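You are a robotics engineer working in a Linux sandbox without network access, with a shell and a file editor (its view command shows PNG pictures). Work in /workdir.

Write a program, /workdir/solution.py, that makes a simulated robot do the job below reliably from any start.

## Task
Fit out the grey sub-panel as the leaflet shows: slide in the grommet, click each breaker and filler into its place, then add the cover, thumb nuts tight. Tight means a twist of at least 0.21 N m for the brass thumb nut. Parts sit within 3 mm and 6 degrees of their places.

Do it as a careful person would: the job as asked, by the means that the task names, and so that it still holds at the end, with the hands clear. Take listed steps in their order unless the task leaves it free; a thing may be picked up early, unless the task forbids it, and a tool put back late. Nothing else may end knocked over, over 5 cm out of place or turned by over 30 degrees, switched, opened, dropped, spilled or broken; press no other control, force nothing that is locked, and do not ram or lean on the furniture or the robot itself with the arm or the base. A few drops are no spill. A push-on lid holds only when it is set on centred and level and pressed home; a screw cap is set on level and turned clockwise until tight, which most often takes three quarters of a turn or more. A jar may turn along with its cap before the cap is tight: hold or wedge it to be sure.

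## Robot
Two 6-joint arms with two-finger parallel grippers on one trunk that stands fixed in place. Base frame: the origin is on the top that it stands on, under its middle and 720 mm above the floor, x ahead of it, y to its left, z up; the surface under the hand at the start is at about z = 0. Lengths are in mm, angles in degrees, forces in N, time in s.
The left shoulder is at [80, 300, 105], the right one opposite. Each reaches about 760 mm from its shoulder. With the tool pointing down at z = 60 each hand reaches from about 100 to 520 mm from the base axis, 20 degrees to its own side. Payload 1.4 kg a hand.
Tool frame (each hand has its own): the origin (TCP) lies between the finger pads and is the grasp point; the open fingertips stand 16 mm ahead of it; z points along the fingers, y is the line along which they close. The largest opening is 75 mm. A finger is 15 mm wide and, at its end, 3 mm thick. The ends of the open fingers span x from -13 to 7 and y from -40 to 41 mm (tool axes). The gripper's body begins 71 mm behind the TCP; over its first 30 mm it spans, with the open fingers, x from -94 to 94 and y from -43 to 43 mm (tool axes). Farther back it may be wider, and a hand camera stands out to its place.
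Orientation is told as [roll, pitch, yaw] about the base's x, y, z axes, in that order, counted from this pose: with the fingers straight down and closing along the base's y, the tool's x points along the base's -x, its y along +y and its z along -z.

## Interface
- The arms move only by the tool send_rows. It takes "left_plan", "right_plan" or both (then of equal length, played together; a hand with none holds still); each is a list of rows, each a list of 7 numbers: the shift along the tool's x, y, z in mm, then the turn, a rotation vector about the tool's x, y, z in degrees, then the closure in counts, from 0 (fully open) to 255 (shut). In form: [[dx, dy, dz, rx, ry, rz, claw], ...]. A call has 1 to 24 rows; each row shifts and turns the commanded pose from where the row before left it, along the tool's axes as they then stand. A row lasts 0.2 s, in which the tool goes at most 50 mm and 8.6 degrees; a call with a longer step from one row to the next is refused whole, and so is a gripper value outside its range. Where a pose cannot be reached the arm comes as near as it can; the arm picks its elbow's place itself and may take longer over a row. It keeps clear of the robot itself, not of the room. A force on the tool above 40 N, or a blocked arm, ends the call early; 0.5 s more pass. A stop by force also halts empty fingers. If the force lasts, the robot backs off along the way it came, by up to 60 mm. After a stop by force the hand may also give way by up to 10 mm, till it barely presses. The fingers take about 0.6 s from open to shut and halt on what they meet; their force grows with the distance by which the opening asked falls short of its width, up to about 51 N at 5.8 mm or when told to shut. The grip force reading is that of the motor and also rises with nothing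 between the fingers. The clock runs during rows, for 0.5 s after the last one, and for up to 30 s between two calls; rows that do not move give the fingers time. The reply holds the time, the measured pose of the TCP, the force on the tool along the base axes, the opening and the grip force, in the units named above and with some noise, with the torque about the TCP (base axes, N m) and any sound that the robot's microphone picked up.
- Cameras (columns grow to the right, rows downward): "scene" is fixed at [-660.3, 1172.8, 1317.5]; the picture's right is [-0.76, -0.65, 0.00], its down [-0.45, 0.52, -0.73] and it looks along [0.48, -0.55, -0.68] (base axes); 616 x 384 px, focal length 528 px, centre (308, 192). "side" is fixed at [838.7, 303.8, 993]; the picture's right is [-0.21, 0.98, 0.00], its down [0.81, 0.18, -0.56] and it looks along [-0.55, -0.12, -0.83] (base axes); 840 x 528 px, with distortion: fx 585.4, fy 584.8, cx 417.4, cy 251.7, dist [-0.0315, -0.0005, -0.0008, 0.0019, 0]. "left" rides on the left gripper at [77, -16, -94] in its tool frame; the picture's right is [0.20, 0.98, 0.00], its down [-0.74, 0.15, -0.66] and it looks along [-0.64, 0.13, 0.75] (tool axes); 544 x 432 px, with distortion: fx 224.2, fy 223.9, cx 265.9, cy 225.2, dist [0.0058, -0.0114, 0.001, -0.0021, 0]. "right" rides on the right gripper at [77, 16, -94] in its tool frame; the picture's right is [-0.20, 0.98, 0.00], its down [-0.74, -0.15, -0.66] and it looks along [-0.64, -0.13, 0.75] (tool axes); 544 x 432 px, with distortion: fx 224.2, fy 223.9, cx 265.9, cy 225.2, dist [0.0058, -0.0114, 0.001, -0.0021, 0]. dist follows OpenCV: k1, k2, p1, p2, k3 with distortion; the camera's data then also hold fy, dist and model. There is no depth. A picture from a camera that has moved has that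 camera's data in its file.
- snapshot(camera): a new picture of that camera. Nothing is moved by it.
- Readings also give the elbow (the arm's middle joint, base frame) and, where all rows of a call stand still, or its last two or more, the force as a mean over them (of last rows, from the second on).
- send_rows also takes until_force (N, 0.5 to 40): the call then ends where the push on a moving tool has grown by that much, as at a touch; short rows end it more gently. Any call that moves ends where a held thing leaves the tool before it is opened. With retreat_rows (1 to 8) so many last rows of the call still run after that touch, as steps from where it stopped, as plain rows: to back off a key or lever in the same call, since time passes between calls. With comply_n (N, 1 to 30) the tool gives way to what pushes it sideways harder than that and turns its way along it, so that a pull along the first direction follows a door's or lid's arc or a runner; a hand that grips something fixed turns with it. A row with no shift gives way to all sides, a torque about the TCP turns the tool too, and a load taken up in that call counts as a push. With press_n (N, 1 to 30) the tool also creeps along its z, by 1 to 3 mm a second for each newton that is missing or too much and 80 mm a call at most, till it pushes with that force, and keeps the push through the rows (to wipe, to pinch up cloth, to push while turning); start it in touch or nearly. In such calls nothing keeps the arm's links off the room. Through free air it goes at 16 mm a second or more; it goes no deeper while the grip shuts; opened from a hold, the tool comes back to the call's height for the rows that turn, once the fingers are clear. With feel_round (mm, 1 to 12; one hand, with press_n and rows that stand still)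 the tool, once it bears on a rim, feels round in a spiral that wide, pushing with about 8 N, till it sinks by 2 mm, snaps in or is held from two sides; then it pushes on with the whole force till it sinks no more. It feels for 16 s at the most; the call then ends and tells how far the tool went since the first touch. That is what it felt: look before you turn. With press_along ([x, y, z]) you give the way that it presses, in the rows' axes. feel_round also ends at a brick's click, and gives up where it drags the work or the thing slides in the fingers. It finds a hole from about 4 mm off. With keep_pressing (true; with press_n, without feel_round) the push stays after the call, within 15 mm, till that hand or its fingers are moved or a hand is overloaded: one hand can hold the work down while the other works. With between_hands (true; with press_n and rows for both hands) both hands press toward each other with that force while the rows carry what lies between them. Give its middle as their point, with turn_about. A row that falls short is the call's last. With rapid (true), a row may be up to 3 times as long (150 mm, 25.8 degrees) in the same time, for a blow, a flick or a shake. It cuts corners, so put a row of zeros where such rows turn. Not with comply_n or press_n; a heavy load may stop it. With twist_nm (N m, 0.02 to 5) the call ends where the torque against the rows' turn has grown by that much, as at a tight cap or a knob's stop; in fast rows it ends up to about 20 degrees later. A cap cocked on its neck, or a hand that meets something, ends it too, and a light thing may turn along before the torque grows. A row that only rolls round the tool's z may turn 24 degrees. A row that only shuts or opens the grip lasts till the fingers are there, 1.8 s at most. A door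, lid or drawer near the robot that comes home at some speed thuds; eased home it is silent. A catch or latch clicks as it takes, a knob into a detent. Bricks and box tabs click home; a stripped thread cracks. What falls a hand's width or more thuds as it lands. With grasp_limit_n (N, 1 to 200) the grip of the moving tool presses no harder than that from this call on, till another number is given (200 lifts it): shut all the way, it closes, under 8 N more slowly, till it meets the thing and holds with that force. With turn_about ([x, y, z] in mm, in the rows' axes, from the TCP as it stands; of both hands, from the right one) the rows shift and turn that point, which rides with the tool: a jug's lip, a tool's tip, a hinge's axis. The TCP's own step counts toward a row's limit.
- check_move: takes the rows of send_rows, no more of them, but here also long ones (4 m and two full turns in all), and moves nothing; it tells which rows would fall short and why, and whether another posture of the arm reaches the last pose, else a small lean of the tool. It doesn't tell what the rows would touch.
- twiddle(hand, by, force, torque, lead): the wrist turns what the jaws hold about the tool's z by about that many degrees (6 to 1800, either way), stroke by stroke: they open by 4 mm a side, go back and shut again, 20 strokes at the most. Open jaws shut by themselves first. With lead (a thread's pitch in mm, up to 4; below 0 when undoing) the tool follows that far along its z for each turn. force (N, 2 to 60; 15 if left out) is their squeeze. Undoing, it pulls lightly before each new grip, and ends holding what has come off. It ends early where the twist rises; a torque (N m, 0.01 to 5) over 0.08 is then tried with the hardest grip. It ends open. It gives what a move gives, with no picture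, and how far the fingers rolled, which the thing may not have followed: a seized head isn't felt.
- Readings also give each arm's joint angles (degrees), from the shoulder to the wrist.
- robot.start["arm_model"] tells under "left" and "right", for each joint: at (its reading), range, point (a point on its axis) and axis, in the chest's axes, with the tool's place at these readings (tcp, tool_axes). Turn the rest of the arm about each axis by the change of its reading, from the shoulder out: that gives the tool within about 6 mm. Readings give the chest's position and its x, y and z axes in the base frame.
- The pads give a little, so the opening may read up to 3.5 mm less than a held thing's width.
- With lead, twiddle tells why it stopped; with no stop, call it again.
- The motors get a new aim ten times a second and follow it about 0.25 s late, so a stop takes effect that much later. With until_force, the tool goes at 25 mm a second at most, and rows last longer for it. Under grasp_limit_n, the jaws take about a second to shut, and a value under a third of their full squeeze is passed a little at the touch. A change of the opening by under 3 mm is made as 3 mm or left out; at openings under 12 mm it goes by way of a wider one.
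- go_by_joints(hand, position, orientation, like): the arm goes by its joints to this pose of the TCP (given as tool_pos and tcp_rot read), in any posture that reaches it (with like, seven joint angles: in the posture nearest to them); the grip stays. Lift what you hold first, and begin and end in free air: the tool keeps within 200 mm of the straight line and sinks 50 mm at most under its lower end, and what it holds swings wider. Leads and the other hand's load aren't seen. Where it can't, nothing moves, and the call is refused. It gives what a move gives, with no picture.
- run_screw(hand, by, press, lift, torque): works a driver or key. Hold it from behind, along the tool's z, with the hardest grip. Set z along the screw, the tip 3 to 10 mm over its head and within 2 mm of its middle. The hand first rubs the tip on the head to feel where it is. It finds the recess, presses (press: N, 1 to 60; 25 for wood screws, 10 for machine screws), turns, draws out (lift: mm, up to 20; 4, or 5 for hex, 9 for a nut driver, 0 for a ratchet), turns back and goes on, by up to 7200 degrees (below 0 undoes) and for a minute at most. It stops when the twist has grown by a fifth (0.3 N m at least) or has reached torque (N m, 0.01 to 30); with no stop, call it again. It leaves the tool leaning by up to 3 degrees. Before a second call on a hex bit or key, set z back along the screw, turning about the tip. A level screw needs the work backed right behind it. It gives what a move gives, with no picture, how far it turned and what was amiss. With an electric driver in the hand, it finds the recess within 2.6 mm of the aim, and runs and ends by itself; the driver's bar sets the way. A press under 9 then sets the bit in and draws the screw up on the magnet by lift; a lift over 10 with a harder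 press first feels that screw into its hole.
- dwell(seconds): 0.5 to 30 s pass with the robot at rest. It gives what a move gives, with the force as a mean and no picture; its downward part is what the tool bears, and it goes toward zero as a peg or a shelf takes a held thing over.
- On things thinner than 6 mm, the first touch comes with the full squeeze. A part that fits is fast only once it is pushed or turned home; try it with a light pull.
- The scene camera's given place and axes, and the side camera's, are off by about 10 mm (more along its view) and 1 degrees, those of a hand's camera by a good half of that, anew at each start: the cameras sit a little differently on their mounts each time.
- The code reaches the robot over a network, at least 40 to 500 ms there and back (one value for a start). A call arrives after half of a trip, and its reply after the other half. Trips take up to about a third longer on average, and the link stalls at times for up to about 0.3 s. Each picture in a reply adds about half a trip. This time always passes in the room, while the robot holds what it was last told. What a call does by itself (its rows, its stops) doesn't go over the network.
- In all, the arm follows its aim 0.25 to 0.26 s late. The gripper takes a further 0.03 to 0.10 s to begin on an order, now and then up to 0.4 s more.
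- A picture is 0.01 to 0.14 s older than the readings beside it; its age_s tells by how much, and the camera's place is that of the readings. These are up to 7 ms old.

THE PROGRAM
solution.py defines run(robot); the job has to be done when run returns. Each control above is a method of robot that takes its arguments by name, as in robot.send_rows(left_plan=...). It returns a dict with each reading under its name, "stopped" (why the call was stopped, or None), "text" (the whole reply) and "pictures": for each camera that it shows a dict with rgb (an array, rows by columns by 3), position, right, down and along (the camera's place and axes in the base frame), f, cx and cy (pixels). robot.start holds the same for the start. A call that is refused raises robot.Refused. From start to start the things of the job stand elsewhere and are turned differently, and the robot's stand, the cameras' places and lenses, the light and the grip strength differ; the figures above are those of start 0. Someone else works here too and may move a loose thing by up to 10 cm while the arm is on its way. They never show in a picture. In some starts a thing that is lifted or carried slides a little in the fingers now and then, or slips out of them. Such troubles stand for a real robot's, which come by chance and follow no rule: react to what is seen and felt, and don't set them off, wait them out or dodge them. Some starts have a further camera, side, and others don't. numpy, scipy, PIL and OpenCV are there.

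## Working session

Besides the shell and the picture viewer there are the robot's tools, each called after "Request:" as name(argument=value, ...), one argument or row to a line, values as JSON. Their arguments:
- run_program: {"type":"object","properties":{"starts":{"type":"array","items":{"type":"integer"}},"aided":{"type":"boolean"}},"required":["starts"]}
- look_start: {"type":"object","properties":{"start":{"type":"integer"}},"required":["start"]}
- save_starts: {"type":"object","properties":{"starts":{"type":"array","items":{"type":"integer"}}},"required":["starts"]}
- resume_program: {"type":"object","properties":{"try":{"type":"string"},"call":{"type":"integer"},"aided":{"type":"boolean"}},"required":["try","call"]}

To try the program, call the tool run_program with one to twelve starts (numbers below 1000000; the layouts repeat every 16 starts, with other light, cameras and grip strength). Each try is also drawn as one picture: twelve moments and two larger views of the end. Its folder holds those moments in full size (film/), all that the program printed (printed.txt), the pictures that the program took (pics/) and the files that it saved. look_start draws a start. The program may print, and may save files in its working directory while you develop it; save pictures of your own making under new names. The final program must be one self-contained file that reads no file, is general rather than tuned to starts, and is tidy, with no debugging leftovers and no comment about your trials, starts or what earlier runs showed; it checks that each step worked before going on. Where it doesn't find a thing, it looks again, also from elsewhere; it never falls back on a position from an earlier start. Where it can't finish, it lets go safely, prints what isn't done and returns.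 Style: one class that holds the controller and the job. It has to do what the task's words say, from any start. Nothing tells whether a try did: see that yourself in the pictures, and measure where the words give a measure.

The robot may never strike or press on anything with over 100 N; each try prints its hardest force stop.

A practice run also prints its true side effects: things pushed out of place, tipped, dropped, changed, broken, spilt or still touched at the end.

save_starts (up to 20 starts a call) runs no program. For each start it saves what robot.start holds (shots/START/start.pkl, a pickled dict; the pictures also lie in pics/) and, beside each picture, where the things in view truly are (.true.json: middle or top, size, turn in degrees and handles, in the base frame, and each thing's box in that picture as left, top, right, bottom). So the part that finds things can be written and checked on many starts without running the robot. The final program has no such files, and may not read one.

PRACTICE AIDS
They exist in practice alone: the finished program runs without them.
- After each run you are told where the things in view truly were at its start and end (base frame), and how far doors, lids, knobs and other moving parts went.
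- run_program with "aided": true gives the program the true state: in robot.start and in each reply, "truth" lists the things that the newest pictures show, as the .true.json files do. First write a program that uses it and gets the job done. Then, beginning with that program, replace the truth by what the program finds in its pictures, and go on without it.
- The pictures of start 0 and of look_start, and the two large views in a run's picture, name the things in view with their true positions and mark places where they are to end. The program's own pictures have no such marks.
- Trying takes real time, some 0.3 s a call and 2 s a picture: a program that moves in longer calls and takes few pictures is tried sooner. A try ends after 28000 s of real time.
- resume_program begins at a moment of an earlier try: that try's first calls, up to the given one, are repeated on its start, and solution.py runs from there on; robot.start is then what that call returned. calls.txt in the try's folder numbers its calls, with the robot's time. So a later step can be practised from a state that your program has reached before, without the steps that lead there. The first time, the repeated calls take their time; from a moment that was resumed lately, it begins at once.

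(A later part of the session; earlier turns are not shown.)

Request:
run_program(
  starts=[1024,1025,1026,1027,1028,1029,1030,1031,1032,1034,1036,1039],
  aided=false,
)

```text
start 1024: the program ran to its end; ended at 2191 s after 1075 calls; force stops 0; side effects: none; picture: runs/045_start1024/film.png
truly, at the start (base frame, mm): black cable grommet middle [161.0, 609.0, 17.0], turned 90.0 degrees; grey panel cover middle [289.0, 421.0, 13.0], turned 7.0 degrees; green double breaker middle [449.0, 169.0, 25.0], turned -121.0 degrees; yellow single breaker middle [396.0, -35.0, 12.0], turned 110.0 degrees; blue single breaker middle [514.0, -158.0, 12.0], turned 167.0 degrees; yellow single breaker middle [127.0, -11.0, 12.0], turned 150.0 degrees; white blank filler middle [133.0, -126.0, 12.0], turned 40.0 degrees; blue single breaker middle [400.0, -186.0, 12.0], turned 41.0 degrees; white blank filler middle [286.0, -271.0, 12.0], turned -174.0 degrees; yellow single breaker middle [276.0, -114.0, 12.0], turned 156.0 degrees; blue single breaker middle [115.0, 126.0, 12.0], turned 104.0 degrees; red double breaker middle [234.0, -368.0, 25.0], turned 114.0 degrees; brass thumb nut middle [536.0, 489.0, 9.0], turned -58.0 degrees; brass thumb nut middle [509.0, 405.0, 9.0], turned -110.0 degrees; leaflet middle [609.0, 141.0, 133.0], turned -91.0 degrees
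truly, at the end (base frame, mm): black cable grommet middle [188.0, 140.0, 39.0], turned -90.0 degrees; grey panel cover middle [294.0, 141.0, 69.0], turned -90.0 degrees; green double breaker middle [340.0, 191.0, 45.0], turned 90.0 degrees; yellow single breaker middle [340.0, 102.0, 45.0], turned -90.0 degrees; blue single breaker middle [340.0, 128.0, 45.0], turned -91.0 degrees; yellow single breaker middle [250.0, 154.0, 46.0], turned -90.0 degrees; white blank filler middle [340.0, 77.0, 42.0], turned 90.0 degrees; blue single breaker middle [250.0, 204.0, 45.0], turned -90.0 degrees; white blank filler middle [250.0, 179.0, 42.0], turned -90.0 degrees; yellow single breaker middle [339.0, 153.0, 45.0], turned -90.0 degrees; blue single breaker middle [250.0, 128.0, 45.0], turned -90.0 degrees; red double breaker middle [250.0, 90.0, 45.0], turned -90.0 degrees; brass thumb nut middle [295.0, 37.0, 68.0], turned 121.0 degrees; brass thumb nut middle [295.0, 243.0, 68.0], turned -160.0 degrees; handle dome middle [245.0, -805.0, 16.0], turned -90.0 degrees
Trouble: the green is not where it was.
Trouble: the yellow has slipped out of the fingers.
A nut is tight, at 0.38 N m.
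A nut is tight, at 0.38 N m.

start 1025: the program ran to its end; ended at 2069 s after 1063 calls; force stops 0; side effects: none; picture: runs/045_start1025/film.png
truly, at the start (base frame, mm): black cable grommet middle [187.0, -5.0, 17.0], turned 16.0 degrees; grey panel cover middle [364.0, 133.0, 13.0], turned 0.0 degrees; green double breaker middle [109.0, -474.0, 25.0], turned -87.0 degrees; yellow single breaker middle [180.0, -615.0, 12.0], turned -44.0 degrees; blue single breaker middle [530.0, -519.0, 12.0], turned -75.0 degrees; yellow single breaker middle [463.0, -88.0, 12.0], turned -42.0 degrees; white blank filler middle [389.0, -442.0, 12.0], turned 29.0 degrees; blue single breaker middle [288.0, -458.0, 12.0], turned 59.0 degrees; white blank filler middle [457.0, -632.0, 12.0], turned -178.0 degrees; yellow single breaker middle [186.0, -356.0, 12.0], turned 137.0 degrees; blue single breaker middle [386.0, -352.0, 12.0], turned -81.0 degrees; red double breaker middle [480.0, -357.0, 25.0], turned 85.0 degrees; brass thumb nut middle [369.0, -17.0, 9.0], turned 24.0 degrees; brass thumb nut middle [189.0, 302.0, 9.0], turned -76.0 degrees
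truly, at the end (base frame, mm): black cable grommet middle [188.0, -160.0, 39.0], turned 90.0 degrees; grey panel cover middle [296.0, -159.0, 69.0], turned 90.0 degrees; green double breaker middle [340.0, -109.0, 45.0], turned -90.0 degrees; yellow single breaker middle [340.0, -198.0, 45.0], turned -90.0 degrees; blue single breaker middle [250.0, -173.0, 45.0], turned -90.0 degrees; yellow single breaker middle [250.0, -147.0, 45.0], turned 91.0 degrees; white blank filler middle [340.0, -223.0, 41.0], turned 90.0 degrees; blue single breaker middle [340.0, -172.0, 45.0], turned 90.0 degrees; white blank filler middle [250.0, -121.0, 41.0], turned -90.0 degrees; yellow single breaker middle [340.0, -147.0, 45.0], turned 90.0 degrees; blue single breaker middle [250.0, -96.0, 45.0], turned -90.0 degrees; red double breaker middle [250.0, -211.0, 45.0], turned 90.0 degrees; brass thumb nut middle [295.0, -57.0, 68.0], turned -29.0 degrees; brass thumb nut middle [295.0, -263.0, 68.0], turned -106.0 degrees
Trouble: the yellow is not where it was.
A nut is tight, at 0.40 N m.
A nut is tight, at 0.39 N m.

start 1026: the program ran to its end; ended at 1910 s after 1053 calls; force stops 0; side effects: none; picture: runs/045_start1026/film.png
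truly, at the start (base frame, mm): black cable grommet middle [421.0, 754.0, 17.0], turned -121.0 degrees; grey panel cover middle [134.0, 620.0, 13.0], turned 146.0 degrees; green double breaker middle [229.0, 152.0, 25.0], turned 119.0 degrees; yellow single breaker middle [431.0, 102.0, 12.0], turned -65.0 degrees; blue single breaker middle [374.0, 201.0, 31.0], turned 91.0 degrees; yellow single breaker middle [76.0, -84.0, 12.0], turned -23.0 degrees; white blank filler middle [216.0, 56.0, 12.0], turned -43.0 degrees; blue single breaker middle [341.0, 83.0, 12.0], turned 80.0 degrees; white blank filler middle [212.0, -45.0, 12.0], turned -93.0 degrees; yellow single breaker middle [297.0, -57.0, 12.0], turned -154.0 degrees; blue single breaker middle [419.0, -21.0, 12.0], turned 111.0 degrees; red double breaker middle [-3.0, 150.0, 25.0], turned 131.0 degrees; brass thumb nut middle [333.0, 799.0, 9.0], turned -54.0 degrees; brass thumb nut middle [259.0, 855.0, 9.0], turned 177.0 degrees; leaflet middle [604.0, 241.0, 133.0], turned -89.0 degrees; handle dome middle [330.0, -605.0, 16.0], turned -90.0 degrees
truly, at the end (base frame, mm): black cable grommet middle [188.0, 340.0, 39.0], turned -90.0 degrees; grey panel cover middle [296.0, 341.0, 69.0], turned 90.0 degrees; green double breaker middle [340.0, 391.0, 45.0], turned 90.0 degrees; yellow single breaker middle [339.0, 302.0, 45.0], turned -90.0 degrees; blue single breaker middle [340.0, 328.0, 45.0], turned 90.0 degrees; yellow single breaker middle [250.0, 353.0, 45.0], turned -90.0 degrees; white blank filler middle [340.0, 276.0, 41.0], turned 90.0 degrees; blue single breaker middle [250.0, 404.0, 45.0], turned -90.0 degrees; white blank filler middle [250.0, 378.0, 41.0], turned 90.0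 degrees; yellow single breaker middle [340.0, 353.0, 45.0], turned -90.0 degrees; blue single breaker middle [250.0, 328.0, 45.0], turned -90.0 degrees; red double breaker middle [250.0, 289.0, 45.0], turned -90.0 degrees; brass thumb nut middle [295.0, 443.0, 68.0], turned -153.0 degrees; brass thumb nut middle [295.0, 237.0, 68.0], turned -120.0 degrees; handle dome middle [245.0, -605.0, 16.0], turned -90.0 degrees; handle dome middle [330.0, -605.0, 16.0], turned -90.0 degrees
Trouble: the blue has slipped out of the fingers.
Trouble: the blue has slipped out of the fingers.
A nut is tight, at 0.38 N m.
A nut is tight, at 0.38 N m.

start 1027: the program ran to its end; ended at 2002 s after 967 calls; force stops 0; side effects: none; picture: runs/045_start1027/film.png
truly, at the start (base frame, mm): black cable grommet middle [71.0, 500.0, 17.0], turned -76.0 degrees; grey panel cover middle [351.0, 455.0, 13.0], turned -11.0 degrees; green double breaker middle [247.0, -83.0, 25.0], turned 15.0 degrees; yellow single breaker middle [289.0, -191.0, 12.0], turned 12.0 degrees; blue single breaker middle [187.0, -307.0, 12.0], turned -158.0 degrees; yellow single breaker middle [451.0, -290.0, 12.0], turned 143.0 degrees; white blank filler middle [465.0, 98.0, 12.0], turned -106.0 degrees; blue single breaker middle [298.0, -313.0, 12.0], turned -170.0 degrees; white blank filler middle [385.0, -149.0, 12.0], turned 147.0 degrees; yellow single breaker middle [436.0, 12.0, 12.0], turned -88.0 degrees; blue single breaker middle [135.0, -168.0, 12.0], turned 21.0 degrees; red double breaker middle [124.0, -59.0, 25.0], turned 56.0 degrees; brass thumb nut middle [331.0, 655.0, 9.0], turned 93.0 degrees; brass thumb nut middle [153.0, 611.0, 9.0], turned -64.0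 degrees; leaflet middle [619.0, 126.0, 133.0], turned -91.0 degrees
truly, at the end (base frame, mm): black cable grommet middle [188.0, 140.0, 39.0], turned 90.0 degrees; grey panel cover middle [295.0, 139.0, 69.0], turned -90.0 degrees; green double breaker middle [340.0, 191.0, 45.0], turned 90.0 degrees; yellow single breaker middle [339.0, 153.0, 45.0], turned -90.0 degrees; blue single breaker middle [250.0, 128.0, 45.0], turned -90.0 degrees; yellow single breaker middle [340.0, 102.0, 45.0], turned -90.0 degrees; white blank filler middle [339.0, 76.0, 42.0], turned 90.0 degrees; blue single breaker middle [250.0, 204.0, 45.0], turned -90.0 degrees; white blank filler middle [250.0, 179.0, 41.0], turned -90.0 degrees; yellow single breaker middle [249.0, 154.0, 46.0], turned -89.0 degrees; blue single breaker middle [340.0, 128.0, 45.0], turned -90.0 degrees; red double breaker middle [250.0, 89.0, 45.0], turned 90.0 degrees; brass thumb nut middle [295.0, 37.0, 68.0], turned 83.0 degrees; brass thumb nut middle [295.0, 243.0, 68.0], turned -4.0 degrees; handle dome middle [245.0, -805.0, 16.0], turned -90.0 degrees
Trouble: the green is not where it was.
A nut is tight, at 0.38 N m.
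A nut is tight, at 0.41 N m.

start 1028: the program ran to its end; ended at 1858 s after 1023 calls; force stops 0; side effects: none; picture: runs/045_start1028/film.png
truly, at the start (base frame, mm): black cable grommet middle [354.0, 372.0, 17.0], turned 34.0 degrees; grey panel cover middle [293.0, 220.0, 13.0], turned -3.0 degrees; green double breaker middle [210.0, -388.0, 25.0], turned -124.0 degrees; yellow single breaker middle [414.0, -462.0, 12.0], turned -137.0 degrees; blue single breaker middle [307.0, -393.0, 12.0], turned 59.0 degrees; yellow single breaker middle [453.0, -179.0, 12.0], turned -66.0 degrees; white blank filler middle [436.0, -71.0, 12.0], turned -150.0 degrees; blue single breaker middle [159.0, -288.0, 12.0], turned -100.0 degrees; white blank filler middle [316.0, -519.0, 12.0], turned 14.0 degrees; yellow single breaker middle [115.0, -2.0, 12.0], turned 162.0 degrees; blue single breaker middle [328.0, -283.0, 12.0], turned -162.0 degrees; red double breaker middle [412.0, -297.0, 25.0], turned 5.0 degrees; brass thumb nut middle [459.0, 157.0, 9.0], turned -11.0 degrees; brass thumb nut middle [425.0, 397.0, 9.0], turned 140.0 degrees; leaflet middle [604.0, -85.0, 133.0], turned -90.0 degrees
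truly, at the end (base frame, mm): black cable grommet middle [189.0, -60.0, 39.0], turned -90.0 degrees; grey panel cover middle [295.0, -59.0, 69.0], turned -90.0 degrees; green double breaker middle [340.0, -9.0, 45.0], turned -90.0 degrees; yellow single breaker middle [340.0, -98.0, 45.0], turned -91.0 degrees; blue single breaker middle [340.0, -73.0, 45.0], turned -91.0 degrees; yellow single breaker middle [250.0, -47.0, 45.0], turned -90.0 degrees; white blank filler middle [250.0, -20.0, 42.0], turned -90.0 degrees; blue single breaker middle [250.0, -73.0, 45.0], turned -91.0 degrees; white blank filler middle [340.0, -124.0, 41.0], turned -91.0 degrees; yellow single breaker middle [340.0, -48.0, 45.0], turned -90.0 degrees; blue single breaker middle [250.0, 5.0, 45.0], turned -90.0 degrees; red double breaker middle [250.0, -111.0, 45.0], turned -90.0 degrees; brass thumb nut middle [295.0, -163.0, 68.0], turned 11.0 degrees; brass thumb nut middle [295.0, 43.0, 68.0], turned 128.0 degrees
A nut is tight, at 0.40 N m.
A nut is tight, at 0.44 N m.

start 1029: the program ran to its end; ended at 1922 s after 993 calls; force stops 0; side effects: none; picture: runs/045_start1029/film.png
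truly, at the start (base frame, mm): black cable grommet middle [299.0, 269.0, 17.0], turned -88.0 degrees; grey panel cover middle [327.0, 62.0, 13.0], turned 2.0 degrees; green double breaker middle [337.0, -738.0, 25.0], turned 72.0 degrees; yellow single breaker middle [388.0, -548.0, 12.0], turned -89.0 degrees; blue single breaker middle [42.0, -512.0, 12.0], turned -136.0 degrees; yellow single breaker middle [218.0, -535.0, 12.0], turned -130.0 degrees; white blank filler middle [393.0, -432.0, 12.0], turned 103.0 degrees; blue single breaker middle [200.0, -768.0, 12.0], turned 130.0 degrees; white blank filler middle [194.0, -631.0, 12.0], turned -95.0 degrees; yellow single breaker middle [327.0, -645.0, 12.0], turned 150.0 degrees; blue single breaker middle [168.0, -404.0, 12.0], turned 5.0 degrees; red double breaker middle [517.0, -550.0, 25.0], turned -38.0 degrees; brass thumb nut middle [104.0, -76.0, 9.0], turned -25.0 degrees; brass thumb nut middle [463.0, 238.0, 9.0], turned -66.0 degrees; leaflet middle [620.0, -271.0, 133.0], turned -89.0 degrees
truly, at the end (base frame, mm): black cable grommet middle [188.0, -260.0, 39.0], turned 90.0 degrees; grey panel cover middle [295.0, -259.0, 69.0], turned 90.0 degrees; green double breaker middle [340.0, -209.0, 45.0], turned -90.0 degrees; yellow single breaker middle [250.0, -247.0, 45.0], turned 90.0 degrees; blue single breaker middle [250.0, -272.0, 45.0], turned 90.0 degrees; yellow single breaker middle [340.0, -247.0, 45.0], turned 90.0 degrees; white blank filler middle [250.0, -221.0, 41.0], turned 90.0 degrees; blue single breaker middle [340.0, -272.0, 45.0], turned 90.0 degrees; white blank filler middle [339.0, -323.0, 42.0], turned 90.0 degrees; yellow single breaker middle [340.0,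 -297.0, 45.0], turned 89.0 degrees; blue single breaker middle [250.0, -196.0, 45.0], turned -90.0 degrees; red double breaker middle [250.0, -311.0, 45.0], turned 90.0 degrees; brass thumb nut middle [295.0, -157.0, 68.0], turned -138.0 degrees; brass thumb nut middle [295.0, -363.0, 68.0], turned 91.0 degrees
Trouble: the blue is not where it was.
A nut is tight, at 0.41 N m.
A nut is tight, at 0.38 N m.

start 1030: the program ran to its end; ended at 1953 s after 1260 calls; force stops 0; side effects: none; picture: runs/045_start1030/film.png
truly, at the start (base frame, mm): black cable grommet middle [246.0, 546.0, 17.0], turned -123.0 degrees; grey panel cover middle [394.0, 383.0, 13.0], turned 4.0 degrees; green double breaker middle [436.0, -53.0, 25.0], turned 104.0 degrees; yellow single breaker middle [346.0, -282.0, 12.0], turned 11.0 degrees; blue single breaker middle [81.0, -152.0, 12.0], turned 2.0 degrees; yellow single breaker middle [372.0, -172.0, 12.0], turned 56.0 degrees; white blank filler middle [244.0, -212.0, 12.0], turned -126.0 degrees; blue single breaker middle [430.0, -388.0, 12.0], turned 167.0 degrees; white blank filler middle [230.0, -406.0, 12.0], turned -79.0 degrees; yellow single breaker middle [460.0, 42.0, 12.0], turned -173.0 degrees; blue single breaker middle [110.0, -8.0, 12.0], turned 47.0 degrees; red double breaker middle [496.0, -227.0, 25.0], turned -50.0 degrees; brass thumb nut middle [440.0, 548.0, 9.0], turned 73.0 degrees; brass thumb nut middle [456.0, 201.0, 9.0], turned -32.0 degrees; leaflet middle [619.0, 40.0, 133.0], turned -90.0 degrees
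truly, at the end (base frame, mm): black cable grommet middle [189.0, 40.0, 39.0], turned 90.0 degrees; grey panel cover middle [295.0, 40.0, 69.0], turned -90.0 degrees; green double breaker middle [340.0, 91.0, 45.0], turned 90.0 degrees; yellow single breaker middle [340.0, 53.0, 45.0], turned -90.0 degrees; blue single breaker middle [250.0, 28.0, 45.0], turned -90.0 degrees; yellow single breaker middle [340.0, 2.0, 45.0], turned -90.0 degrees; white blank filler middle [250.0, 78.0, 42.0], turned 90.0 degrees; blue single breaker middle [340.0, 28.0, 45.0], turned -91.0 degrees; white blank filler middle [340.0, -24.0, 41.0], turned -90.0 degrees; yellow single breaker middle [250.0, 53.0, 45.0], turned -90.0 degrees; blue single breaker middle [249.0, 104.0, 45.0], turned 90.0 degrees; red double breaker middle [250.0, -11.0, 45.0], turned -90.0 degrees; brass thumb nut middle [295.0, -63.0, 68.0], turned 120.0 degrees; brass thumb nut middle [295.0, 143.0, 68.0], turned 44.0 degrees
A nut is tight, at 0.48 N m.
A nut is tight, at 0.39 N m.

start 1031: the program ran to its end; ended at 1999 s after 1036 calls; force stops 0; side effects: none; picture: runs/045_start1031/film.png
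truly, at the start (base frame, mm): black cable grommet middle [127.0, 450.0, 17.0], turned -139.0 degrees; grey panel cover middle [355.0, 440.0, 13.0], turned -5.0 degrees; green double breaker middle [432.0, -201.0, 25.0], turned 170.0 degrees; yellow single breaker middle [16.0, -118.0, 12.0], turned -34.0 degrees; blue single breaker middle [107.0, 118.0, 12.0], turned 25.0 degrees; yellow single breaker middle [108.0, -70.0, 12.0], turned 9.0 degrees; white blank filler middle [265.0, -84.0, 12.0], turned -1.0 degrees; blue single breaker middle [161.0, -313.0, 12.0], turned 2.0 degrees; white blank filler middle [398.0, -315.0, 12.0], turned 5.0 degrees; yellow single breaker middle [232.0, -188.0, 12.0], turned 28.0 degrees; blue single breaker middle [437.0, 104.0, 12.0], turned 98.0 degrees; red double breaker middle [437.0, -29.0, 25.0], turned -150.0 degrees; brass thumb nut middle [277.0, 636.0, 9.0], turned -167.0 degrees; brass thumb nut middle [341.0, 731.0, 9.0], turned -138.0 degrees; leaflet middle [609.0, 172.0, 133.0], turned -92.0 degrees
truly, at the end (base frame, mm): grey panel cover middle [294.0, 141.0, 69.0], turned -90.0 degrees; green double breaker middle [340.0, 191.0, 46.0], turned -90.0 degrees; yellow single breaker middle [250.0, 154.0, 46.0], turned -90.0 degrees; blue single breaker middle [340.0, 128.0, 45.0], turned 90.0 degrees; yellow single breaker middle [339.0, 103.0, 45.0], turned -90.0 degrees; white blank filler middle [340.0, 77.0, 42.0], turned -90.0 degrees; blue single breaker middle [250.0, 127.0, 45.0], turned -90.0 degrees; white blank filler middle [250.0, 179.0, 41.0], turned -90.0 degrees; yellow single breaker middle [340.0, 153.0, 45.0], turned -90.0 degrees; blue single breaker middle [250.0, 204.0, 45.0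], turned -90.0 degrees; red double breaker middle [250.0, 89.0, 46.0], turned 90.0 degrees; brass thumb nut middle [295.0, 243.0, 68.0], turned -49.0 degrees; brass thumb nut middle [295.0, 37.0, 68.0], turned 73.0 degrees; handle dome middle [245.0, -805.0, 16.0], turned -90.0 degrees
Trouble: the red has slipped out of the fingers.
A nut is tight, at 0.36 N m.
A nut is tight, at 0.43 N m.

start 1032: the program ran to its end; ended at 2161 s after 1005 calls; force stops 0; side effects: none; picture: runs/045_start1032/film.png
truly, at the start (base frame, mm): black cable grommet middle [372.0, 644.0, 17.0], turned -40.0 degrees; grey panel cover middle [276.0, 457.0, 13.0], turned 8.0 degrees; green double breaker middle [434.0, -149.0, 25.0], turned -1.0 degrees; yellow single breaker middle [143.0, -212.0, 12.0], turned -162.0 degrees; blue single breaker middle [311.0, -106.0, 12.0], turned -47.0 degrees; yellow single breaker middle [466.0, 106.0, 12.0], turned -172.0 degrees; white blank filler middle [108.0, -77.0, 12.0], turned 122.0 degrees; blue single breaker middle [442.0, -360.0, 12.0], turned -58.0 degrees; white blank filler middle [261.0, -207.0, 12.0], turned -51.0 degrees; yellow single breaker middle [333.0, -346.0, 12.0], turned -133.0 degrees; blue single breaker middle [126.0, 38.0, 12.0], turned -85.0 degrees; red double breaker middle [424.0, -43.0, 25.0], turned -29.0 degrees; brass thumb nut middle [470.0, 292.0, 9.0], turned 173.0 degrees; brass thumb nut middle [118.0, 635.0, 9.0], turned -27.0 degrees; leaflet middle [619.0, 140.0, 133.0], turned -90.0 degrees
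truly, at the end (base frame, mm): black cable grommet middle [189.0, 139.0, 39.0], turned 90.0 degrees; grey panel cover middle [295.0, 141.0, 69.0], turned -90.0 degrees; green double breaker middle [340.0, 191.0, 45.0], turned -90.0 degrees; yellow single breaker middle [340.0, 102.0, 45.0], turned -90.0 degrees; blue single breaker middle [250.0, 204.0, 45.0], turned -90.0 degrees; yellow single breaker middle [250.0, 154.0, 46.0], turned -90.0 degrees; white blank filler middle [340.0, 76.0, 42.0], turned -90.0 degrees; blue single breaker middle [250.0, 128.0, 45.0], turned -90.0 degrees; yellow single breaker middle [340.0, 153.0, 45.0], turned -90.0 degrees; blue single breaker middle [339.0, 127.0, 45.0], turned -91.0 degrees; red double breaker middle [250.0, 89.0, 45.0], turned -90.0 degrees; brass thumb nut middle [295.0, 243.0, 68.0], turned -20.0 degrees; brass thumb nut middle [295.0, 37.0, 68.0], turned -100.0 degrees; handle dome middle [245.0, -805.0, 16.0], turned -90.0 degrees
Trouble: the blue is not where it was.
A nut is tight, at 0.45 N m.
A nut is tight, at 0.38 N m.

start 1034: the program ran to its end; ended at 1804 s after 979 calls; force stops 1, the hardest at 43 N; side effects: none; picture: runs/045_start1034/film.png
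truly, at the start (base frame, mm): black cable grommet middle [111.0, 674.0, 17.0], turned -161.0 degrees; grey panel cover middle [317.0, 635.0, 13.0], turned 167.0 degrees; green double breaker middle [360.0, 105.0, 25.0], turned 168.0 degrees; yellow single breaker middle [353.0, -38.0, 12.0], turned 11.0 degrees; blue single breaker middle [516.0, 51.0, 12.0], turned -166.0 degrees; yellow single breaker middle [271.0, 127.0, 12.0], turned -105.0 degrees; white blank filler middle [456.0, 222.0, 12.0], turned -44.0 degrees; blue single breaker middle [155.0, -17.0, 12.0], turned -30.0 degrees; white blank filler middle [287.0, -131.0, 12.0], turned 5.0 degrees; yellow single breaker middle [468.0, -47.0, 12.0], turned -123.0 degrees; blue single breaker middle [462.0, 355.0, 12.0], turned -157.0 degrees; red double breaker middle [108.0, 144.0, 25.0], turned -127.0 degrees; brass thumb nut middle [270.0, 821.0, 9.0], turned -59.0 degrees; brass thumb nut middle [99.0, 556.0, 9.0], turned 116.0 degrees; leaflet middle [619.0, 340.0, 133.0], turned -90.0 degrees; handle dome middle [330.0, -605.0, 16.0], turned -90.0 degrees
truly, at the end (base frame, mm): black cable grommet middle [188.0, 340.0, 39.0], turned -90.0 degrees; grey panel cover middle [294.0, 339.0, 69.0], turned -90.0 degrees; green double breaker middle [340.0, 391.0, 45.0], turned -90.0 degrees; yellow single breaker middle [250.0, 353.0, 45.0], turned 90.0 degrees; blue single breaker middle [340.0, 327.0, 45.0], turned 90.0 degrees; yellow single breaker middle [340.0, 353.0, 45.0], turned -90.0 degrees; white blank filler middle [250.0, 378.0, 41.0], turned -90.0 degrees; blue single breaker middle [250.0, 403.0, 45.0], turned -90.0 degrees; white blank filler middle [340.0, 276.0, 41.0], turned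 90.0 degrees; yellow single breaker middle [340.0, 302.0, 45.0], turned -90.0 degrees; blue single breaker middle [249.0, 327.0, 45.0], turned -90.0 degrees; red double breaker middle [250.0, 289.0, 45.0], turned -90.0 degrees; brass thumb nut middle [295.0, 237.0, 68.0], turned -58.0 degrees; brass thumb nut middle [295.0, 443.0, 68.0], turned -110.0 degrees; handle dome middle [245.0, -605.0, 16.0], turned -90.0 degrees; handle dome middle [330.0, -605.0, 16.0], turned -90.0 degrees
A nut is tight, at 0.38 N m.
A nut is tight, at 0.38 N m.

start 1036: the program ran to its end; ended at 2308 s after 1220 calls; force stops 1, the hardest at 41 N; side effects: none; picture: runs/045_start1036/film.png
truly, at the start (base frame, mm): black cable grommet middle [305.0, 291.0, 17.0], turned -27.0 degrees; grey panel cover middle [314.0, 120.0, 13.0], turned 6.0 degrees; green double breaker middle [508.0, -537.0, 25.0], turned -59.0 degrees; yellow single breaker middle [171.0, -493.0, 12.0], turned -23.0 degrees; blue single breaker middle [298.0, -481.0, 12.0], turned 175.0 degrees; yellow single breaker middle [128.0, -117.0, 12.0], turned 128.0 degrees; white blank filler middle [254.0, -376.0, 12.0], turned -81.0 degrees; blue single breaker middle [139.0, -623.0, 12.0], turned -24.0 degrees; white blank filler middle [296.0, -569.0, 12.0], turned -178.0 degrees; yellow single breaker middle [149.0, -210.0, 12.0], turned 81.0 degrees; blue single breaker middle [461.0, -303.0, 12.0], turned 20.0 degrees; red double breaker middle [421.0, -437.0, 25.0], turned -144.0 degrees; brass thumb nut middle [294.0, 376.0, 9.0], turned -40.0 degrees; brass thumb nut middle [487.0, 341.0, 9.0], turned -35.0 degrees; leaflet middle [619.0, -160.0, 133.0], turned -90.0 degrees
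truly, at the end (base frame, mm): black cable grommet middle [189.0, -160.0, 39.0], turned -90.0 degrees; grey panel cover middle [296.0, -159.0, 69.0], turned 90.0 degrees; green double breaker middle [340.0, -109.0, 45.0], turned -90.0 degrees; yellow single breaker middle [340.0, -147.0, 45.0], turned -91.0 degrees; blue single breaker middle [340.0, -172.0, 45.0], turned 90.0 degrees; yellow single breaker middle [340.0, -198.0, 45.0], turned -90.0 degrees; white blank filler middle [340.0, -223.0, 41.0], turned 90.0 degrees; blue single breaker middle [250.0, -172.0, 45.0], turned -91.0 degrees; white blank filler middle [250.0, -122.0, 42.0], turned -90.0 degrees; yellow single breaker middle [250.0, -147.0, 45.0], turned 90.0 degrees; blue single breaker middle [250.0, -97.0, 45.0], turned -90.0 degrees; red double breaker middle [250.0, -211.0, 45.0], turned -90.0 degrees; brass thumb nut middle [295.0, -57.0, 68.0], turned -172.0 degrees; brass thumb nut middle [295.0, -263.0, 68.0], turned 30.0 degrees
Trouble: the blue has slipped out of the fingers.
Trouble: the yellow has slipped out of the fingers.
Trouble: the blue has slipped out of the fingers.
Trouble: the red has slipped out of the fingers.
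A nut is tight, at 0.36 N m.
A nut is tight, at 0.42 N m.

start 1039: the program ran to its end; ended at 2505 s after 1335 calls; force stops 0; side effects: none; picture: runs/045_start1039/film.png
truly, at the start (base frame, mm): black cable grommet middle [110.0, 515.0, 17.0], turned 114.0 degrees; grey panel cover middle [457.0, 546.0, 13.0], turned -1.0 degrees; green double breaker middle [307.0, -175.0, 25.0], turned -179.0 degrees; yellow single breaker middle [409.0, -108.0, 12.0], turned 18.0 degrees; blue single breaker middle [189.0, -374.0, 12.0], turned -177.0 degrees; yellow single breaker middle [227.0, -278.0, 12.0], turned 33.0 degrees; white blank filler middle [46.0, -112.0, 12.0], turned 148.0 degrees; blue single breaker middle [334.0, -282.0, 12.0], turned -147.0 degrees; white blank filler middle [75.0, 103.0, 12.0], turned -130.0 degrees; yellow single breaker middle [450.0, 25.0, 12.0], turned -111.0 degrees; blue single breaker middle [506.0, -141.0, 12.0], turned 139.0 degrees; red double breaker middle [303.0, -74.0, 25.0], turned -143.0 degrees; brass thumb nut middle [53.0, 508.0, 9.0], turned -83.0 degrees; brass thumb nut middle [267.0, 667.0, 9.0], turned -94.0 degrees; leaflet middle [622.0, 150.0, 133.0], turned -90.0 degrees
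truly, at the end (base frame, mm): black cable grommet middle [188.0, 140.0, 39.0], turned -90.0 degrees; grey panel cover middle [294.0, 139.0, 69.0], turned -90.0 degrees; green double breaker middle [340.0, 191.0, 45.0], turned -90.0 degrees; yellow single breaker middle [340.0, 153.0, 45.0], turned -91.0 degrees; blue single breaker middle [250.0, 128.0, 45.0], turned -90.0 degrees; yellow single breaker middle [340.0, 102.0, 45.0], turned -90.0 degrees; white blank filler middle [250.0, 178.0, 41.0], turned -90.0 degrees; blue single breaker middle [250.0, 204.0, 45.0], turned -90.0 degrees; white blank filler middle [340.0, 77.0, 42.0], turned -90.0 degrees; yellow single breaker middle [250.0, 153.0, 45.0], turned -90.0 degrees; blue single breaker middle [339.0, 128.0, 45.0], turned -91.0 degrees; red double breaker middle [250.0, 89.0, 45.0], turned -90.0 degrees; brass thumb nut middle [295.0, 243.0, 68.0], turned 91.0 degrees; brass thumb nut middle [295.0, 37.0, 68.0], turned -157.0 degrees; handle dome middle [245.0, -805.0, 16.0], turned -90.0 degrees
Trouble: the grommet is not where it was.
Trouble: the blue has slipped out of the fingers.
A nut is tight, at 0.37 N m.
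Trouble: the nut is not where it was.
A nut is tight, at 0.37 N m.
```

```bash
cd /workdir; ls runs/045_start1031 runs/045_start1031/film; ls runs/045_start1031/pics | grep png | tail -22 | tr '\n' ' '; echo; ls runs/045_start1032/pics | grep png | tail -22 | tr '\n' ' '; cat mos.py
```

```text
runs/045_start1031:
calls.txt
film
film.png
pics
printed.txt
solution.py

runs/045_start1031/film:
00_0s.png
01_61s.png
02_123s.png
03_203s.png
04_318s.png
05_498s.png
06_685s.png
07_893s.png
08_1100s.png
09_1355s.png
10_1674s.png
11_1999s.png
794_left.png 797_left.png 807_left.png 814_left.png 816_left.png 819_left.png 827_left.png 829_left.png 846_left.png 851_left.png 854_left.png 859_left.png 861_left.png 876_left.png 879_left.png 882_left.png 892_left.png 894_left.png 980_left.png 982_left.png 985_left.png 993_left.png 
801_right.png 807_right.png 814_right.png 819_left.png 822_left.png 829_left.png 831_left.png 843_left.png 847_left.png 850_left.png 857_left.png 859_left.png 872_left.png 875_left.png 878_left.png 885_left.png 887_left.png 969_left.png 971_left.png 974_left.png 980_left.png 982_left.png import cv2,sys,numpy as np
def mosaic(ims,cols,out,scale=1.0):
    h=max(i.shape[0] for i in ims);w=max(i.shape[1] for i in ims)
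    rows=(len(ims)+cols-1)//cols
    M=np.zeros((rows*h,cols*w,3),np.uint8)
    for k,i in enumerate(ims): M[k//cols*h:k//cols*h+i.shape[0],k%cols*w:k%cols*w+i.shape[1]]=i
    if scale!=1: M=cv2.resize(M,None,fx=scale,fy=scale,interpolation=cv2.INTER_CUBIC if scale>1 else cv2.INTER_AREA)
    cv2.imwrite(out,M)
if __name__=='__main__':
    mosaic([cv2.imread(f) for f in sys.argv[3:]],int(sys.argv[1]),'v/a.png',float(sys.argv[2]))
```

View /workdir/runs/045_start1031/film.png

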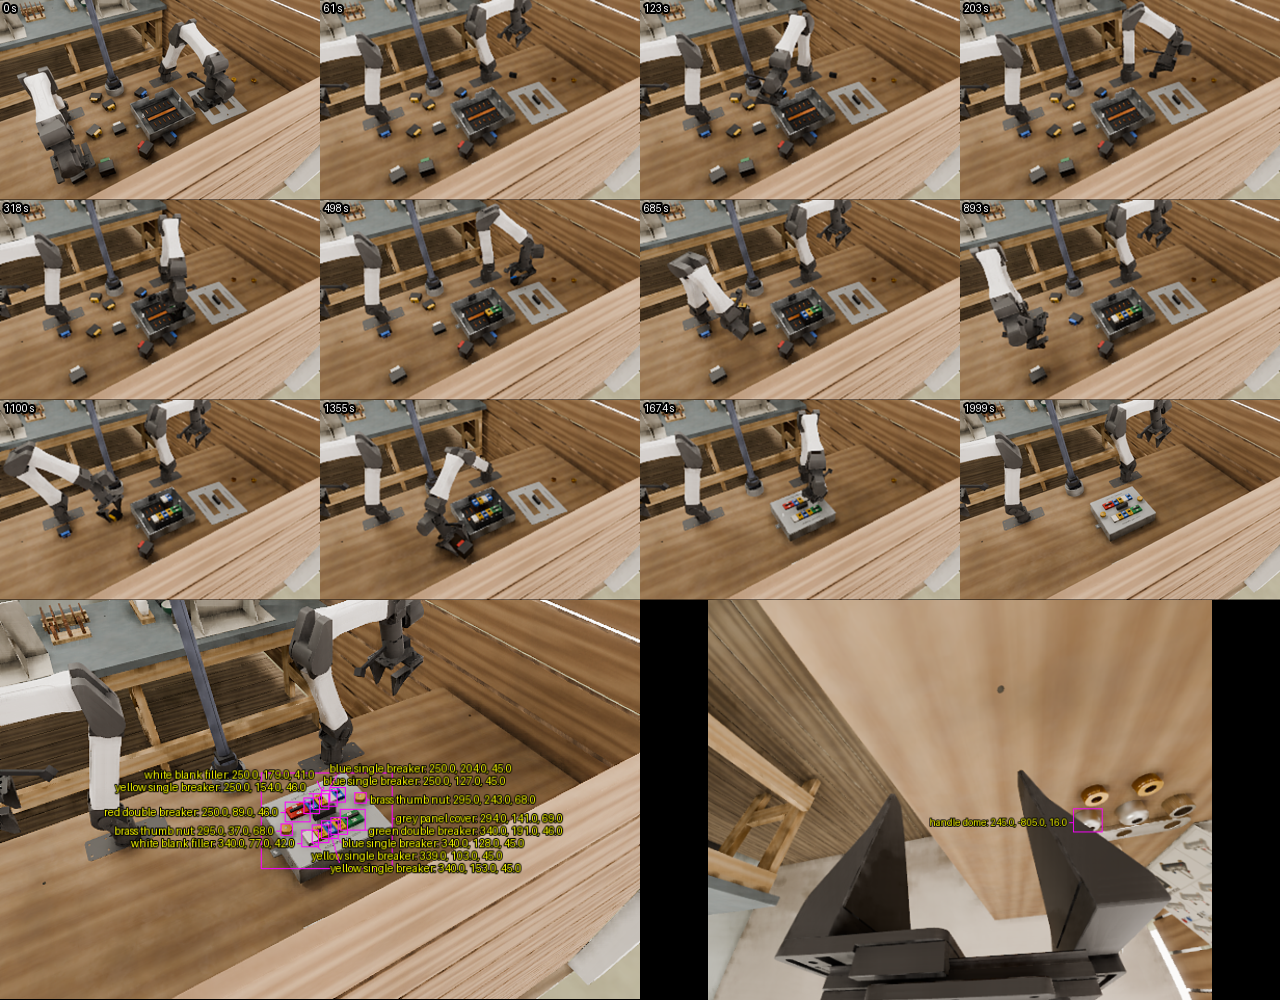

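View /workdir/runs/045_start1032/film.png

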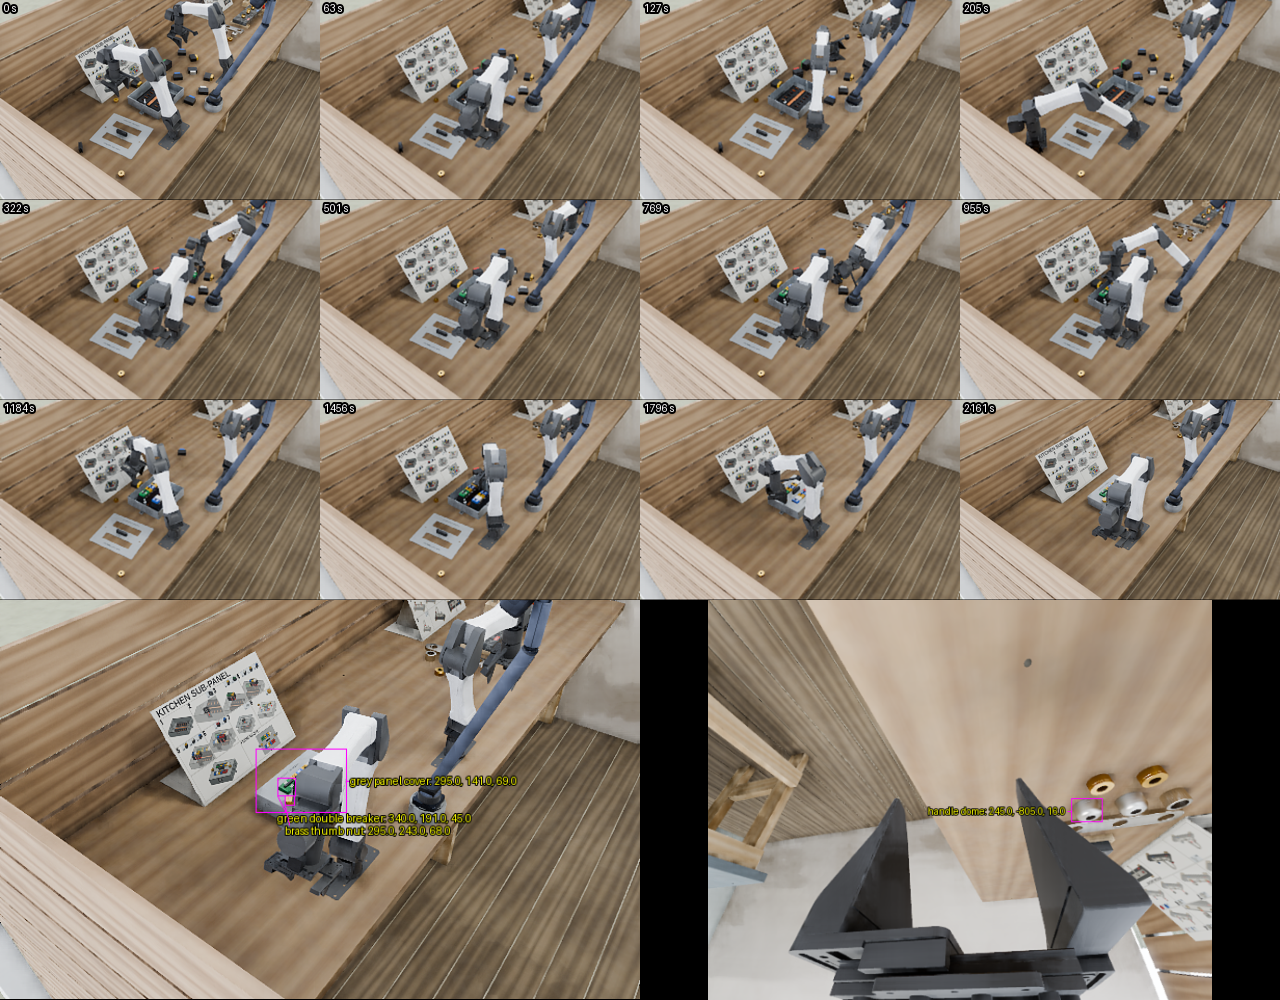

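```bash
cd /workdir && ls runs/045_start1031/pics | tail -60 | tr '\n' ' ' && echo && ls runs/045_start1032/pics | tail -60 | tr '\n' ' ' && cmp solution.py old/final_b.py && echo same && cat mos.py
```

```text
754_left.json 754_left.png 764_left.json 764_left.png 766_left.json 766_left.png 776_left.json 776_left.png 779_left.json 779_left.png 782_left.json 782_left.png 790_left.json 790_left.png 792_left.json 792_left.png 794_left.json 794_left.png 797_left.json 797_left.png 807_left.json 807_left.png 814_left.json 814_left.png 816_left.json 816_left.png 819_left.json 819_left.png 827_left.json 827_left.png 829_left.json 829_left.png 846_left.json 846_left.png 851_left.json 851_left.png 854_left.json 854_left.png 859_left.json 859_left.png 861_left.json 861_left.png 876_left.json 876_left.png 879_left.json 879_left.png 882_left.json 882_left.png 892_left.json 892_left.png 894_left.json 894_left.png 980_left.json 980_left.png 982_left.json 982_left.png 985_left.json 985_left.png 993_left.json 993_left.png 
761_left.json 761_left.png 763_left.json 763_left.png 773_left.json 773_left.png 780_right.json 780_right.png 783_right.json 783_right.png 789_right.json 789_right.png 795_right.json 795_right.png 798_right.json 798_right.png 801_right.json 801_right.png 807_right.json 807_right.png 814_right.json 814_right.png 819_left.json 819_left.png 822_left.json 822_left.png 829_left.json 829_left.png 831_left.json 831_left.png 843_left.json 843_left.png 847_left.json 847_left.png 850_left.json 850_left.png 857_left.json 857_left.png 859_left.json 859_left.png 872_left.json 872_left.png 875_left.json 875_left.png 878_left.json 878_left.png 885_left.json 885_left.png 887_left.json 887_left.png 969_left.json 969_left.png 971_left.json 971_left.png 974_left.json 974_left.png 980_left.json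 980_left.png 982_left.json 982_left.png same
import cv2,sys,numpy as np
def mosaic(ims,cols,out,scale=1.0):
    h=max(i.shape[0] for i in ims);w=max(i.shape[1] for i in ims)
    rows=(len(ims)+cols-1)//cols
    M=np.zeros((rows*h,cols*w,3),np.uint8)
    for k,i in enumerate(ims): M[k//cols*h:k//cols*h+i.shape[0],k%cols*w:k%cols*w+i.shape[1]]=i
    if scale!=1: M=cv2.resize(M,None,fx=scale,fy=scale,interpolation=cv2.INTER_CUBIC if scale>1 else cv2.INTER_AREA)
    cv2.imwrite(out,M)
if __name__=='__main__':
    mosaic([cv2.imread(f) for f in sys.argv[3:]],int(sys.argv[1]),'v/a.png',float(sys.argv[2]))
```

```bash
cd /workdir && cat runs/045_start1031/printed.txt | tail -40; echo ------; cat runs/045_start1032/printed.txt | tail -40; ls runs/045_start1031 runs/045_start1031/film
```

```text
Trouble: the red has slipped out of the fingers.
A nut is tight, at 0.36 N m.
A nut is tight, at 0.43 N m.
------
Trouble: the blue is not where it was.
A nut is tight, at 0.45 N m.
A nut is tight, at 0.38 N m.
runs/045_start1031:
calls.txt
film
film.png
pics
printed.txt
solution.py

runs/045_start1031/film:
00_0s.png
01_61s.png
02_123s.png
03_203s.png
04_318s.png
05_498s.png
06_685s.png
07_893s.png
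08_1100s.png
09_1355s.png
10_1674s.png
11_1999s.png
```

```bash
cd /workdir && python3 mos.py 4 0.9 runs/045_start1031/pics/{794,797,807,814,816,819,827,829,846,851,854,859,882,892,980,993}_left.png && cp v/a.png v/c1031.png && python3 mos.py 4 0.9 runs/045_start1032/pics/{819,822,829,831,843,857,859,875,885,887,971,982}_left.png && cp v/a.png v/c1032.png
```

```text
(no output)
```

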